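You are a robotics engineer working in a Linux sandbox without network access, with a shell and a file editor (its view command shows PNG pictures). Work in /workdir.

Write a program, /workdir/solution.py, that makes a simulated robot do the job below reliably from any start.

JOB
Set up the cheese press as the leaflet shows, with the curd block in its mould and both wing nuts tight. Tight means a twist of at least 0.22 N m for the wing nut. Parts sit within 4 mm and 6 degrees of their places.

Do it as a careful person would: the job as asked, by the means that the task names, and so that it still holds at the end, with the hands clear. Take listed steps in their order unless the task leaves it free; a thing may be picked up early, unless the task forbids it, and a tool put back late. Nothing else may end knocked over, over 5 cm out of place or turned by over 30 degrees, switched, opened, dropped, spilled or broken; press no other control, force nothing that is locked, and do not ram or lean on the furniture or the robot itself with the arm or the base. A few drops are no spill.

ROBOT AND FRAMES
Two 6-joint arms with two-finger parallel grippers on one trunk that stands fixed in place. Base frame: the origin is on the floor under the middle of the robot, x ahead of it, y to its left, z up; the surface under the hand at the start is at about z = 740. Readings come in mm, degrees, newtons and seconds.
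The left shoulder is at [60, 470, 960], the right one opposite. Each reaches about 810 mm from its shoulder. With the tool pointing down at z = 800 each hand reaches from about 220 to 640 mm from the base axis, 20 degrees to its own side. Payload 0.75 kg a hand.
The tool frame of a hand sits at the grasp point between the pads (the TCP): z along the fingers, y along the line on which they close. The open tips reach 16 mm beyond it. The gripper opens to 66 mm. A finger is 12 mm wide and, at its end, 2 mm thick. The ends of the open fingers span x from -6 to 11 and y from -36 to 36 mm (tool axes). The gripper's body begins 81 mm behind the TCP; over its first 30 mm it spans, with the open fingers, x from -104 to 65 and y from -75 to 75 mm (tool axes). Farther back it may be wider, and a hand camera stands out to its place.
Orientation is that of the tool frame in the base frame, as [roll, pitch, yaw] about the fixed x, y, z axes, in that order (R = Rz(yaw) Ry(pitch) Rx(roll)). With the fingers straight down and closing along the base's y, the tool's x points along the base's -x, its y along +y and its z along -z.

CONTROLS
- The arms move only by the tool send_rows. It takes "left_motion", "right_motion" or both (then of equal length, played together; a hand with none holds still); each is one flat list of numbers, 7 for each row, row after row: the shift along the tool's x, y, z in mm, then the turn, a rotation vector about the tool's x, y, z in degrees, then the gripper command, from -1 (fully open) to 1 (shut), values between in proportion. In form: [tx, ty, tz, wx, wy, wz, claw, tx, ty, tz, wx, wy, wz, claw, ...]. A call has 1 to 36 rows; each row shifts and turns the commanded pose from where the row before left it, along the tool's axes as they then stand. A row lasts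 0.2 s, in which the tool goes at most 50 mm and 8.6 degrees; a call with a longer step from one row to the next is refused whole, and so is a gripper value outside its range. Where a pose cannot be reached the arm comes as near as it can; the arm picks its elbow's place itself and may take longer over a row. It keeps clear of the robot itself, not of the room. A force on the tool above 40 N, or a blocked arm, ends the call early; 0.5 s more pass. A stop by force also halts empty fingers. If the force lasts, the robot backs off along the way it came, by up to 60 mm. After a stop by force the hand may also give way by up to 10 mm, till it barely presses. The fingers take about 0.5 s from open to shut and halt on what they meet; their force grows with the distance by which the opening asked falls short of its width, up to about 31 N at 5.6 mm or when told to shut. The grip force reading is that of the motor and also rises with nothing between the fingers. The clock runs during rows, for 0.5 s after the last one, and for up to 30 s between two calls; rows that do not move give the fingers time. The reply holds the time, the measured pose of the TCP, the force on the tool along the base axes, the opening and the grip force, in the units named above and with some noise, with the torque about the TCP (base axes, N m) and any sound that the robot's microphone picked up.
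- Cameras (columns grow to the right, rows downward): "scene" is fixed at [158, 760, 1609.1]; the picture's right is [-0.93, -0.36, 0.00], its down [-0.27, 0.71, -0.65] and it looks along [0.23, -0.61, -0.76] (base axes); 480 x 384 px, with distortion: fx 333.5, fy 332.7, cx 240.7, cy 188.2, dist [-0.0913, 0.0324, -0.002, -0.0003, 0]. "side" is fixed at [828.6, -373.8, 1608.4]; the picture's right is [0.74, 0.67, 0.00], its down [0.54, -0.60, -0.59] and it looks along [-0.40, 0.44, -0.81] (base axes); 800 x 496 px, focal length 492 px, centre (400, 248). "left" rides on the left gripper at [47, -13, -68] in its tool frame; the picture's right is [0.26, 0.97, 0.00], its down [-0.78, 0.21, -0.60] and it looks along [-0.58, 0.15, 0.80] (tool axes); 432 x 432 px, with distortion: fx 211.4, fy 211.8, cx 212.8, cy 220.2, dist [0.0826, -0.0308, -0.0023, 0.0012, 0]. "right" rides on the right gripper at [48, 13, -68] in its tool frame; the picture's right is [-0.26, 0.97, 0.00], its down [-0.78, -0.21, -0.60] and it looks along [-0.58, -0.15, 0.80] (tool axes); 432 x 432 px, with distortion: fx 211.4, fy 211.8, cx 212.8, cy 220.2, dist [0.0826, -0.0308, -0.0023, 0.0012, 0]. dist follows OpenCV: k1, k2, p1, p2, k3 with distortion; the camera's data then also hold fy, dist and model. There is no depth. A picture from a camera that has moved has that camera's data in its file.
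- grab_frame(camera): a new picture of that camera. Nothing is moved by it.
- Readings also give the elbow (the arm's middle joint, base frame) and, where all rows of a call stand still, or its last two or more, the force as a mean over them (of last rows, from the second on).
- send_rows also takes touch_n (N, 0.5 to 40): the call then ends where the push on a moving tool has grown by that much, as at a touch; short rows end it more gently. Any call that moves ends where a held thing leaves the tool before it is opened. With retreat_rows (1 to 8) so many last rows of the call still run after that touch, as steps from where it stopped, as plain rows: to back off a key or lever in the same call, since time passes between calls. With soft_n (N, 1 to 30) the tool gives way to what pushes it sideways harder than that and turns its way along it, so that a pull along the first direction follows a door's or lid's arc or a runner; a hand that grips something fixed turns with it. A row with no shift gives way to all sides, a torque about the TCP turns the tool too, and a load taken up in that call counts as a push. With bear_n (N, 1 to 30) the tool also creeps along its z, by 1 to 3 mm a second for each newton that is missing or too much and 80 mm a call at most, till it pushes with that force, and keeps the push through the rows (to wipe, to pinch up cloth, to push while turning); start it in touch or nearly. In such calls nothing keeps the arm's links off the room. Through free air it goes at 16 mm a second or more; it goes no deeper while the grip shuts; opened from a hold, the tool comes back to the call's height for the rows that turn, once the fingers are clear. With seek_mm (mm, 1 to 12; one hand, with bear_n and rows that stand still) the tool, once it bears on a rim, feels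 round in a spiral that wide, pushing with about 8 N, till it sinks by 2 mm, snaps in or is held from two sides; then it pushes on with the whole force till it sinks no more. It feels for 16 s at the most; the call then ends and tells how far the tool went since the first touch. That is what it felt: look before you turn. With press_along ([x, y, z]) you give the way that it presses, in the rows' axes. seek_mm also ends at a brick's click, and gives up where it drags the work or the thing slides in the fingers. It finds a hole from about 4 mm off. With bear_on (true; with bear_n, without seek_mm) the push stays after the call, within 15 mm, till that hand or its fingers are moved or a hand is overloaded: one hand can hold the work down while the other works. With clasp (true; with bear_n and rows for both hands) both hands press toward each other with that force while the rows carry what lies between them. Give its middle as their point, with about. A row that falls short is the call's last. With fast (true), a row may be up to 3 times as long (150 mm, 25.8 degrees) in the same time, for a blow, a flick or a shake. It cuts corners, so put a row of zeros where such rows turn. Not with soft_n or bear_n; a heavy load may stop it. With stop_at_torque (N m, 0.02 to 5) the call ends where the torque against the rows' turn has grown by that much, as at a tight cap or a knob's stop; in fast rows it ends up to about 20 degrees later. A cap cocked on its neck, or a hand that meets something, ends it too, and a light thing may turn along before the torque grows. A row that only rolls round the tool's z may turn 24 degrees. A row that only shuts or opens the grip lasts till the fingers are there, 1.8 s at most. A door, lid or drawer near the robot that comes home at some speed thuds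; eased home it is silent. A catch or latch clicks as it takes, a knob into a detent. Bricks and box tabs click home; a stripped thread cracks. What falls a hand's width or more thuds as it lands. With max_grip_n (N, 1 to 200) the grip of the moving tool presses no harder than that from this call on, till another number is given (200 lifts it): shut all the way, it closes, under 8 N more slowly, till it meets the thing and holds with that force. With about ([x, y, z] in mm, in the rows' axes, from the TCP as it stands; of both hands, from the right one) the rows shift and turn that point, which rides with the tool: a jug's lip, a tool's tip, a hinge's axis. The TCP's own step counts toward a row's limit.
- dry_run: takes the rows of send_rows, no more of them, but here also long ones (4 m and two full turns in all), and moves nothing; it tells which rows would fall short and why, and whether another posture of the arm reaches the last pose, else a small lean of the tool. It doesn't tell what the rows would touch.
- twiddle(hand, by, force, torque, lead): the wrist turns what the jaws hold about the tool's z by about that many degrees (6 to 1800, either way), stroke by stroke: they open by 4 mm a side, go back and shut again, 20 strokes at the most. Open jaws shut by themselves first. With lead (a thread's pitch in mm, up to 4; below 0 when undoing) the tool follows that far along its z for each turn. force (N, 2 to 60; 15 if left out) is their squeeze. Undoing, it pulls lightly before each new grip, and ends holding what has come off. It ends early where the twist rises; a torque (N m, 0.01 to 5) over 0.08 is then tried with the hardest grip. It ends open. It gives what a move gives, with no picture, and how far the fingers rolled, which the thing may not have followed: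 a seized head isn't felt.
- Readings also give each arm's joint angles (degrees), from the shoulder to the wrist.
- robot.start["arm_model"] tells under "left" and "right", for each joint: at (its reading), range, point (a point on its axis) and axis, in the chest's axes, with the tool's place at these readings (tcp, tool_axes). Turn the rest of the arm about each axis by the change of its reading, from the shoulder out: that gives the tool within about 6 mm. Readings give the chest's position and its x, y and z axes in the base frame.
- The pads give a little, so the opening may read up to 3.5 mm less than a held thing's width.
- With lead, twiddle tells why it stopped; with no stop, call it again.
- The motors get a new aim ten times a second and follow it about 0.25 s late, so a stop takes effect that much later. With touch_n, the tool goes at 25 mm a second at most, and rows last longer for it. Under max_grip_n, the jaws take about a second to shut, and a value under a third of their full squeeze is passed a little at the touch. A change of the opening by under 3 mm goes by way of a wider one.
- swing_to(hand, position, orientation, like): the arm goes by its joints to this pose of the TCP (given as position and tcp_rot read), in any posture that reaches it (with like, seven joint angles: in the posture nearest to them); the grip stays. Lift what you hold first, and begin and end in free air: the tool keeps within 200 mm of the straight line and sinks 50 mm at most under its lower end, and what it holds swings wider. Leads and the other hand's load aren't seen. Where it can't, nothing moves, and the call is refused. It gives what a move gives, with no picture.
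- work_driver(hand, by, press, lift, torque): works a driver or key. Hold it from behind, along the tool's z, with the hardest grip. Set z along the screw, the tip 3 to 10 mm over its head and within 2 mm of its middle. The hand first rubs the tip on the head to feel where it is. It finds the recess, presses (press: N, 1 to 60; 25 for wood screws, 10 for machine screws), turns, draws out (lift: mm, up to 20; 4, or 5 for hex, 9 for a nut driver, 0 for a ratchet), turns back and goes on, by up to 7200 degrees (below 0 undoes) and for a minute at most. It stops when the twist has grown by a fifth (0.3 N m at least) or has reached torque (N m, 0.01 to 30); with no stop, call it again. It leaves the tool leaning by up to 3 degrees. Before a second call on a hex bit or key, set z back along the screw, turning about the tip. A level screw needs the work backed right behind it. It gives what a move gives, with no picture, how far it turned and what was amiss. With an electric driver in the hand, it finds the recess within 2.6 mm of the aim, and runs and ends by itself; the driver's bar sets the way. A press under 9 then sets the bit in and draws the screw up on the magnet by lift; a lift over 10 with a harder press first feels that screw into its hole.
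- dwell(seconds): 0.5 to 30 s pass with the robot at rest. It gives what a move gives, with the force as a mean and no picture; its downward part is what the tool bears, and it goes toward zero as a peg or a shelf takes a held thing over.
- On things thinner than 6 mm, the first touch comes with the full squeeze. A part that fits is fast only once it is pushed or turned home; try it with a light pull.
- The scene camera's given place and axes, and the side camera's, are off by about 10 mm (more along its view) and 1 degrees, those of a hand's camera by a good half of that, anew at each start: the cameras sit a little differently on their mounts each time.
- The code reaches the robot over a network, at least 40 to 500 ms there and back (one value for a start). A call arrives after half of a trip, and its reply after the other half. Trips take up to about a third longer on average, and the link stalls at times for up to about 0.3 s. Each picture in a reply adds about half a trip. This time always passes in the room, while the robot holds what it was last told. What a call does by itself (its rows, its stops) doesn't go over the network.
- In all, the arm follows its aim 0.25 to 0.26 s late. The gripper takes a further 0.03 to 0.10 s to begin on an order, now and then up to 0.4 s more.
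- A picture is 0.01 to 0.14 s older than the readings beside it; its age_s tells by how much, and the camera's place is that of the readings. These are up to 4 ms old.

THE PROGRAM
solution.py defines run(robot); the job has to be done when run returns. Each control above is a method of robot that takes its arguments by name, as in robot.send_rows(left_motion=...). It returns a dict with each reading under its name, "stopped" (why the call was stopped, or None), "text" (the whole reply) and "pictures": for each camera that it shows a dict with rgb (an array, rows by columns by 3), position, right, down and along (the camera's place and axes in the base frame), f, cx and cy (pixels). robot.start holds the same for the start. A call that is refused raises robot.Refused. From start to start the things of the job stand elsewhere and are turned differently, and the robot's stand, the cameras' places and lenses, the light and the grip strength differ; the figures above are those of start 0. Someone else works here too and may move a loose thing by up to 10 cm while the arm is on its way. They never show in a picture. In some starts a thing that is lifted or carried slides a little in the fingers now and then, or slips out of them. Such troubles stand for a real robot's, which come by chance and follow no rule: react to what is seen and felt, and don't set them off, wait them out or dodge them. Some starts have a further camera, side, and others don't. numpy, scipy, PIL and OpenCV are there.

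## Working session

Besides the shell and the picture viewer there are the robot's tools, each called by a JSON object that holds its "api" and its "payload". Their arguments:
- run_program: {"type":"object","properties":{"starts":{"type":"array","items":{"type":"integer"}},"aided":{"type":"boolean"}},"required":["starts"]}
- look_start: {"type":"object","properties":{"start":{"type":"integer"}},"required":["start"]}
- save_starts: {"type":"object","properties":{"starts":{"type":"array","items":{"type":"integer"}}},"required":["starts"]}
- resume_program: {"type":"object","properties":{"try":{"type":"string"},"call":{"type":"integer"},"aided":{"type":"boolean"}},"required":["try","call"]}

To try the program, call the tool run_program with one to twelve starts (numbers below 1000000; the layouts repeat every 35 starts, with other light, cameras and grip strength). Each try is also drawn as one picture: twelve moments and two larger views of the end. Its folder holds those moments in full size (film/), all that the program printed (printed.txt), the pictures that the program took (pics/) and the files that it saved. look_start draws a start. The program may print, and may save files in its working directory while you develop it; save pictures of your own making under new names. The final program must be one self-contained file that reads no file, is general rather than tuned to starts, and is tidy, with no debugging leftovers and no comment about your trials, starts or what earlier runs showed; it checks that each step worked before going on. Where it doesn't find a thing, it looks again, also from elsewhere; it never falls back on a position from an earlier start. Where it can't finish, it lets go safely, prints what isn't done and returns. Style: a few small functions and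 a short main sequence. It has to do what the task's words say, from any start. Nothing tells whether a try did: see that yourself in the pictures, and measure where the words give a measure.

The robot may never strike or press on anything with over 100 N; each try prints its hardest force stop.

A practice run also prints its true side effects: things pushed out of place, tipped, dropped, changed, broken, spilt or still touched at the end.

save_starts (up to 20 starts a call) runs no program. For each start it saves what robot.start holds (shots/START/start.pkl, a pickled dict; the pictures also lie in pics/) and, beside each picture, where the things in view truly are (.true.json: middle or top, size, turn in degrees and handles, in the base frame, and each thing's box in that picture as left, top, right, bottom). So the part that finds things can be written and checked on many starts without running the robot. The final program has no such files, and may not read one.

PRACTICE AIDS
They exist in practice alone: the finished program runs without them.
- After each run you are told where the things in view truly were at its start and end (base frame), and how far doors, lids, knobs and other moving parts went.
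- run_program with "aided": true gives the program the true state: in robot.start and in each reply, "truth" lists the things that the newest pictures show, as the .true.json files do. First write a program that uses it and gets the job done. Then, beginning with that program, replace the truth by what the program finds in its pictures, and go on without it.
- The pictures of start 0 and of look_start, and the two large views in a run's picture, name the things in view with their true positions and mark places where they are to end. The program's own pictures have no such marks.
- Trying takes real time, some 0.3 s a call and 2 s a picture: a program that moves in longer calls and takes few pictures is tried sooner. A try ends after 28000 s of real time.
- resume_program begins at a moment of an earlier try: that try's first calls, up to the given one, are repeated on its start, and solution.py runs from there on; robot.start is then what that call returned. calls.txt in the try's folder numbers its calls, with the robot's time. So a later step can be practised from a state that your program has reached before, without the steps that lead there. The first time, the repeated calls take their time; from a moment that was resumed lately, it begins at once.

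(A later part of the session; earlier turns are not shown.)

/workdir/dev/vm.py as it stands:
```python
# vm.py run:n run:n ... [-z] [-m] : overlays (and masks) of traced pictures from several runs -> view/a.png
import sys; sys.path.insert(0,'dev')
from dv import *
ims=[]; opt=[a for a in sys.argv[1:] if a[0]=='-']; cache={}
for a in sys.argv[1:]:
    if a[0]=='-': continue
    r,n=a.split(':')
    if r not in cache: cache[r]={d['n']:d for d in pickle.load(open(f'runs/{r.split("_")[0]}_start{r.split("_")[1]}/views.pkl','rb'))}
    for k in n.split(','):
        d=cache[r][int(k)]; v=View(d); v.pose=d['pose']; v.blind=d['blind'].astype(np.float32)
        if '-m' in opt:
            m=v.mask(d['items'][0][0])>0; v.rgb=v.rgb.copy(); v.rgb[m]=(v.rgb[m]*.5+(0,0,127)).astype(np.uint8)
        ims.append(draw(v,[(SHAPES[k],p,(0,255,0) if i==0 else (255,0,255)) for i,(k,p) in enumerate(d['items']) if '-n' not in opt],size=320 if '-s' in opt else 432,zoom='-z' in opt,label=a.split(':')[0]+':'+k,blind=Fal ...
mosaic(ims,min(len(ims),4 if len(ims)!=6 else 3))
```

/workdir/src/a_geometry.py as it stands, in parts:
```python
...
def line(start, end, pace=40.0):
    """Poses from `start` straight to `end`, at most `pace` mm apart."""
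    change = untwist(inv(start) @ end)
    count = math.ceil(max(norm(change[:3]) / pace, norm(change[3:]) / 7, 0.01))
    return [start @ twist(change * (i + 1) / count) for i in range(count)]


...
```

```bash
cd /workdir; for s in 32 6; do echo "=== $s"; awk '/TRIAL/{p=1} p' runs/022_start$s/trace.txt | grep -e TRIAL -e "down 3" -e truth -e pull -e seek -e mishap -e "turn 30" -e back | cut -c1-330 | head -40; done; tail -12 runs/022_start6/trace.txt | cut -c1-200
```

```text
=== 32
  96  TRIAL (0, 0) 
 103   down 3 [0.4 -0.6 1.2] F[-3.1 -3.9 13.5] M0.02 j6 -145 w16.9
 104   truth [([392.0, -122.0, 924.0], 7.0, 0)]
 110   pull [-1.4 -1.6 -0.1] F[0.2 0.4 -10.8] M-0.02 j6 166 w16.9 [([391.0, -124.0, 923.0], 56.0, 0)]
 111   back [-1.2 -2.6 0.4] F[1.5 1.0 -5.2] M0.00 j6 57 w17.0
 112   back [-0.4 -2.8 1.0] F[-0.4 -1.5 -9.8] M-0.04 j6 -56 w16.7
 113   back [0.8 0.6 5.4] F[-3.3 -1.4 -0.2] M-0.03 j6 -168 w16.6
 114  TRIAL (0, 0) spiral
 121   down 3 [0.9 -0.1 0.6] F[0.6 0.0 12.6] M0.06 j6 -147 w16.4
 122   truth [([392.0, -124.0, 924.0], -2.0, 0)]
 128   pull [-2.4 -1.1 0.2] F[-0.5 -1.3 -10.9] M-0.02 j6 168 w15.7 [([390.0, -125.0, 924.0], 37.0, 0)]
 129   back [-0.2 -2.2 -0.2] F[4.0 3.2 -2.8] M0.01 j6 60 w15.8
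 130   back [0.5 -2.4 0.4] F[-4.6 -2.8 -4.3] M-0.06 j6 -56 w15.7
 131   back [0.6 0.8 5.9] F[-3.2 -2.7 -0.4] M-0.04 j6 -167 w15.7
 132  TRIAL (2, 0) 
 146   down 3 [3.0 -0.0 -2.0] F[1.1 0.2 0.5] M0.03 j6 -149 w15.7
 147   truth [([400.0, -125.0, 930.0], -13.0, 6)]
 153   pull [2.3 -2.9 0.4] F[-0.5 0.1 -2.4] M-0.02 j6 169 w15.7 [([398.0, -124.0, 933.0], 32.0, 7)]
 154  TRIAL (-2, 0) 
 157  mishap the nut has shifted in the fingers
 175  mishap the nut is not where it was
 179  mishap the nut is not where it was
 183  mishap the nut is not where it was
 187  mishap the nut is not where it was
 200  TRIAL (0, 0) 
 212   down 3 [-1.4 0.9 3.6] F[0.5 2.4 11.8] M0.03 j6 -129 w16.4
 213   truth [([274.0, 10.0, 925.0], -9.0, 12)]
 219   pull [-0.7 0.5 0.3] F[-1.8 -3.4 -4.7] M0.04 j6 167 w15.9 [([279.0, 9.0, 923.0], 55.0, 0)]
 220   back [-2.0 -1.6 0.9] F[0.0 4.7 1.0] M-0.08 j6 59 w16.0
 221   back [0.4 -1.9 1.1] F[-4.6 -7.0 -2.8] M-0.07 j6 -57 w15.9
 222   back [-0.1 0.1 2.8] F[-2.0 -2.1 0.2] M-0.04 j6 -167 w15.9
=== 6
 163   see nut [0.6 0.7 -0.2 0.3 -0.1 -5.6] q0.19 sh1.00
 163   MISS
 163   !! Mishap the nut is not where it was 
 163  mishap the nut is not where it was
 163  relocate nut(394,-252,740|27 t0)
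 165   see nut [0.1 0.2 -0.1 -0.1 0.1 1.7] q0.28 sh1.00
 165   at nut(394,-252,740|29 t0)
 165  pick nut(394,-252,740|29 t0) R0 c0.4 ->(278,14,906|-169 t1)
 167   see nut [1.4 0.2 -0.0 0.2 -0.0 -7.0] q0.17 sh1.00
 167   MISS
 167   !! Mishap the nut is not where it was 
 167  mishap the nut is not where it was
```

```bash
cd /workdir
python3 dev/vm.py 021_32:178,208 021_13:211 021_20:323 -s;  awk '/persist install curd/{p=1} /persist install bar/{p=0} p' runs/021_start32/trace.txt | cut -c1-120; for s in 7 13 18 20 26 32; do awk '/persist install/{k=$4} /held/{print k, $(NF-1), $NF}' runs/021_start$s/trace.txt | head -18 | awk '{printf "%s %s %s; ", substr($1,1,2),$2,$3}'; echo; done
```

```text
 132  persist install curd
 132   pick curd(505,348,745|92 t16) L0 c2.1 ->(332,-47,789|-52 t0)
 134    see curd [-2.2 0.6 -0.6 2.1 0.3 -0.0] q0.69 sh1.00
 142    sunk [-3.3 1.5 0.7] F [-0.9 0.1 2.0]
 145   insert
 148    held [-1.0 -0.0 -1.7 -0.1 2.1 -1.5] w 47.3 q0.47
 148    see base [-1.3 -0.1 0.0 0.1 -0.3 -0.3] q0.74 sh0.37
 150    held [0.1 0.4 -0.9 -0.3 -0.1 -0.7] w 47.3 q0.39
 150    see base [1.7 0.0 -0.2 -0.1 0.1 0.3] q0.58 sh0.34
 150    sunk [-0.5 2.2 0.7] F [4.8 -8.8 -1.9]
 157    trimmed [-0.6 0.2 4.8]
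 160    sunk [-1.1 -1.1 23.9] F [1.1 -2.2 13.6]
 162    held [-2.8 0.0 -0.4 0.7 4.7 -0.4] w 47.5 q0.43
 162    see base [0.0 0.2 -0.2 0.1 -0.0 -0.0] q0.59 sh0.36
 163    sunk [-1.9 0.8 -3.5] F [0.0 0.6 -0.2]
 170    trimmed [1.9 1.2 -3.4]
 174    sunk [-3.2 -0.9 0.2] F [-0.3 -0.7 0.1]
 178   see base [0.2 -0.2 0.5 -0.0 0.1 0.1] q0.57 sh0.56
 178   CHECK curd [0.9 -0.8 15.5 0.4 -2.4 -0.1] q0.61 sh0.90
 178  persist install block
 178   pick block(304,-360,740|141 t0) R0 c0.5 ->(331,-47,829|128 t0)
 181    see block [1.3 -2.4 0.1 -1.4 -1.4 0.3] q0.70 sh1.00
 185    sunk [-0.4 -0.1 -0.1] F [0.5 1.1 1.5]
 187   insert
 189    held [-0.5 -0.2 1.6 -1.4 1.4 0.0] w 21.0 q0.46
 189    see base [-2.9 0.3 -0.7 -0.5 0.1 0.3] q0.55 sh0.38
 191    held [-0.8 -0.2 -0.0 -0.5 -0.1 -0.2] w 21.0 q0.49
 191    see base [0.1 0.1 -0.0 -0.0 0.1 -0.0] q0.42 sh0.37
 192    sunk [0.6 -0.2 -0.1] F [0.4 0.6 -0.4]
 197    trimmed [0.2 0.4 -4.2]
 204    sunk [1.6 3.3 1.4] F [-1.1 -3.3 17.8]
 208   see base [0.1 -0.1 -0.2 0.0 0.2 -0.0] q0.52 sh0.46
 208   CHECK block [-0.8 -0.4 7.5 -0.4 -1.2 0.3] q0.65 sh0.91
gr 56.8 q0.77; gr 56.8 q0.79; mo 56.9 q0.56; mo 56.9 q0.55; cu 45.8 q0.52; cu 45.8 q0.59; bl 21.0 q0.45; bl 21.0 q0.43; ba 35.0 q1.00; ba 35.0 q1.00; sl 20.6 q0.60; sl 20.6 q0.57; sl 20.6 q0.56; sl 20.6 q0.57; sl 20.6 q0.61; sl 16.9 q0.55; sl 16.9 q0.53; sl 16.9 q0.54; 
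gr 57.0 q0.75; gr 57.0 q0.81; mo 57.1 q0.66; mo 57.1 q0.63; cu 46.2 q0.43; cu 46.2 q0.54; bl 21.4 q0.46; bl 21.4 q0.46; ba 35.3 q1.00; ba 35.3 q1.00; ba 35.3 q1.00; sl 20.8 q0.61; sl 20.8 q0.57; sl 20.2 q0.68; sl 20.2 q0.70; sl 20.1 q0.64; sl 17.0 q0.48; sl 17.0 q0.53; 
gr 57.3 q0.81; gr 57.3 q0.80; mo 57.1 q0.67; mo 57.1 q0.66; cu 45.9 q0.63; cu 45.9 q0.64; bl 21.4 q0.43; bl 21.4 q0.47; ba 35.2 q1.00; ba 35.2 q0.99; ba 35.2 q0.99; sl 20.6 q0.67; sl 20.6 q0.68; sl 19.8 q0.55; sl 19.8 q0.59; sl 16.9 q0.58; sl 16.9 q0.57; sl 17.0 q0.64; 
gr 57.4 q0.73; gr 57.4 q0.72; mo 56.9 q0.71; mo 56.9 q0.69; cu 46.0 q0.57; cu 46.0 q0.65; bl 21.3 q0.43; bl 21.3 q0.47; ba 35.1 q1.00; ba 35.1 q1.00; ba 35.1 q1.00; ba 35.1 q1.00; sl 20.6 q0.62; sl 20.6 q0.63; sl 20.4 q0.65; sl 20.4 q0.66; sl 20.4 q0.66; sl 16.8 q0.50; 
gr 57.3 q0.71; gr 57.3 q0.71; mo 56.8 q0.61; mo 56.8 q0.60; cu 45.9 q0.56; cu 45.9 q0.57; bl 21.5 q0.45; bl 21.5 q0.49; 
gr 56.8 q0.73; gr 56.8 q0.75; mo 56.9 q0.69; mo 56.9 q0.70; cu 47.3 q0.47; cu 47.3 q0.39; cu 47.5 q0.43; bl 21.0 q0.46; bl 21.0 q0.49; ba 35.0 q1.00; ba 35.0 q1.00; ba 34.9 q0.99; ba 34.9 q1.00; ba 34.9 q1.00; ba 34.9 q1.00; ba 34.9 q1.00; ba 34.9 q1.00; ba 34.9 q1.00; 
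```

View /workdir/view/a.png

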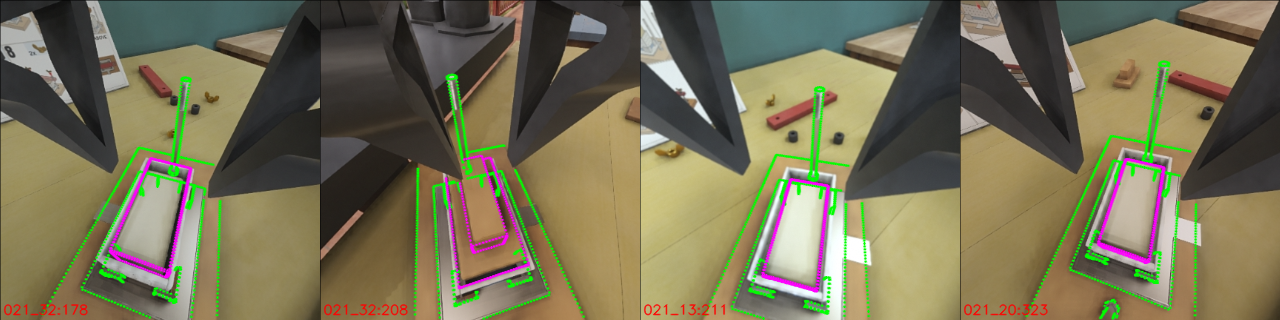

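```bash
cd /workdir; for s in 32 20 13; do awk '/persist install bar/{p=1} /persist install sleeve/{p=0} p' runs/021_start$s/trace.txt | awk '/insert/{p=1} p' | cut -c1-80 | sed 's/  */ /g' | tr '\n' ';' | sed 's/; [0-9]* held/\nheld/g'; echo; echo; done
```

```text
 243 insert
held [-0.8 -0.2 0.3 0.6 -0.0 0.0] w 35.0 q1.00; 245 see base [-0.5 -0.3 0.1 0.4 0.3 0.2] q0.81 sh0.21
held [-0.2 0.1 0.0 0.3 -0.0 0.0] w 35.0 q1.00; 247 see base [0.1 0.1 0.1 0.3 0.1 0.1] q0.67 sh0.21; 250 sunk [1.5 -0.1 0.6] F [-0.2 0.2 1.1]; 254 trimmed [0.3 -0.1 -1.2]; 256 sunk [0.3 0.4 47.9] F [-2.4 -2.7 14.9]
held [-0.3 0.0 0.2 -0.0 1.5 0.1] w 34.9 q0.99; 258 see base [0.2 0.1 -0.3 0.1 0.2 0.0] q0.75 sh0.21; 260 sunk [1.2 -0.5 0.6] F [0.7 0.5 0.1]; 267 trimmed [-0.3 0.1 -2.1]; 269 sunk [0.7 1.8 48.8] F [-1.0 -2.2 15.9]
held [0.0 0.0 -0.0 -0.1 -0.6 0.0] w 34.9 q1.00; 271 see base [0.0 0.2 -0.0 0.1 0.0 -0.0] q0.49 sh0.20; 273 sunk [-1.0 1.9 1.0] F [0.0 0.2 1.2]; 280 trimmed [0.9 0.9 -3.3]; 282 sunk [1.2 1.0 48.4] F [-2.9 -3.0 16.6]
held [-0.0 -0.0 0.0 -0.1 -0.7 0.2] w 34.9 q1.00; 284 see base [-0.2 0.1 -0.4 -0.0 -0.0 -0.0] q0.58 sh0.21; 287 sunk [1.2 0.7 -0.1] F [0.3 0.5 1.3]; 292 trimmed [-0.0 0.1 -2.5]; 294 sunk [0.8 0.4 49.0] F [-2.5 -3.4 15.2]
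held [0.2 -0.0 0.0 -0.2 -0.8 0.2] w 34.9 q1.00; 296 see base [0.3 -0.3 0.5 0.0 0.1 0.0] q0.68 sh0.21; 299 sunk [-0.6 1.4 -2.0] F [1.3 2.0 1.3]; 306 trimmed [1.6 -0.1 -3.7]; 308 sunk [3.0 1.8 48.7] F [-1.6 -2.4 14.5]
held [-0.1 0.0 0.0 -0.1 -0.5 -0.1] w 34.9 q1.00; 310 see base [-0.1 -0.1 -0.2 0.1 -0.0 -0.0] q0.62 sh0.22; 314 sunk [1.8 -0.6 -0.1] F [1.8 2.0 -0.1]; 321 trimmed [-0.8 0.1 -2.3]; 323 sunk [-0.4 0.4 48.9] F [-2.0 -3.6 14.0]
held [0.0 -0.0 0.0 -0.2 -0.6 -0.0] w 34.9 q1.00; 325 see base [-0.4 0.1 -0.1 -0.1 -0.0 0.0] q0.75 sh0.21; 328 sunk [-1.7 -0.3 -1.9] F [0.3 1.0 0.2]; 332 trimmed [-0.3 0.2 -3.9]; 334 sunk [-0.1 0.2 49.0] F [-1.4 -1.0 16.6]
held [0.4 -0.0 -0.0 -0.2 -0.4 -0.1] w 34.9 q1.00; 336 see base [0.3 0.1 0.2 -0.0 0.0 0.0] q0.81 sh0.21; 339 sunk [0.4 -1.1 0.6] F [0.6 1.0 0.4]; 346 trimmed [-0.4 0.3 -2.3]; 359 sunk [0.8 -0.2 0.9] F [-0.2 -1.2 10.5]; 363 see base [0.0 -0.4 -0.3 -0.6 -0.5 -0.0] q0.63 sh0.39; 363 CHECK bar [-0.1 -0.5 -0.4 0.3 -0.2 -0.1] q0.98 sh0.73;

 372 insert
held [0.3 -0.3 -4.7 0.3 -0.5 0.3] w 35.1 q1.00; 374 see base [-1.0 0.1 0.0 0.1 0.1 -0.0] q0.51 sh0.20
held [-0.1 -0.0 0.0 0.0 -0.1 0.0] w 35.1 q1.00; 376 see base [0.5 0.0 0.3 0.1 0.2 0.1] q0.50 sh0.19; 378 sunk [3.0 -2.8 -0.4] F [0.8 0.8 0.7]; 383 trimmed [-0.3 0.2 -2.7]; 385 sunk [1.9 2.6 47.4] F [-0.8 -0.3 15.6]
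held [0.2 -0.0 0.0 -0.1 -0.4 0.0] w 35.1 q1.00; 387 see base [0.0 0.0 0.5 0.2 0.2 0.1] q0.45 sh0.20; 389 sunk [2.2 0.8 0.7] F [0.5 0.9 1.3]; 394 trimmed [0.4 -0.1 -3.0]; 396 sunk [1.8 1.7 46.8] F [-0.9 -1.3 14.7]
held [0.2 -0.0 -0.0 -0.1 -0.8 0.0] w 35.1 q1.00; 398 see base [-0.2 0.2 -0.2 0.1 0.2 0.0] q0.47 sh0.20; 402 sunk [0.5 -0.2 -0.4] F [-0.2 0.5 1.0]; 403 trimmed [0.4 -0.3 -0.7]; 412 sunk [0.3 0.9 0.3] F [-0.7 0.3 1.1]; 415 see base [0.3 -0.4 -0.7 -0.3 -0.4 -0.2] q0.62 sh0.35; 415 CHECK bar [0.1 -0.7 -0.8 0.7 0.1 -0.0] q0.99 sh0.74;

 251 insert
held [0.8 -0.2 0.7 -0.1 -0.0 0.3] w 35.3 q1.00; 253 see base [-0.6 0.2 -0.2 0.2 0.3 0.2] q0.51 sh0.19
held [0.1 -0.0 0.0 -0.2 0.0 -0.0] w 35.3 q1.00; 255 see base [0.2 -0.1 0.4 0.1 0.2 0.1] q0.55 sh0.17; 258 sunk [1.1 -0.3 0.3] F [1.1 0.1 1.2]; 265 trimmed [0.5 -0.0 -2.9]; 267 sunk [2.2 2.0 48.4] F [0.8 0.0 10.6]
held [0.1 0.0 0.1 -0.1 -0.5 -0.1] w 35.3 q1.00; 269 see base [-0.3 -0.2 -0.0 0.1 0.2 0.0] q0.43 sh0.18; 273 sunk [0.6 0.6 0.6] F [0.9 0.9 1.2]; 275 trimmed [-0.1 -0.3 -1.2]; 285 sunk [-0.8 -0.9 0.9] F [0.1 -0.1 3.6]; 289 see base [0.2 0.2 -0.6 -0.2 -0.5 -0.1] q0.52 sh0.37; 289 CHECK bar [-0.2 1.4 0.1 0.4 0.2 -0.2] q0.98 sh0.71;
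```

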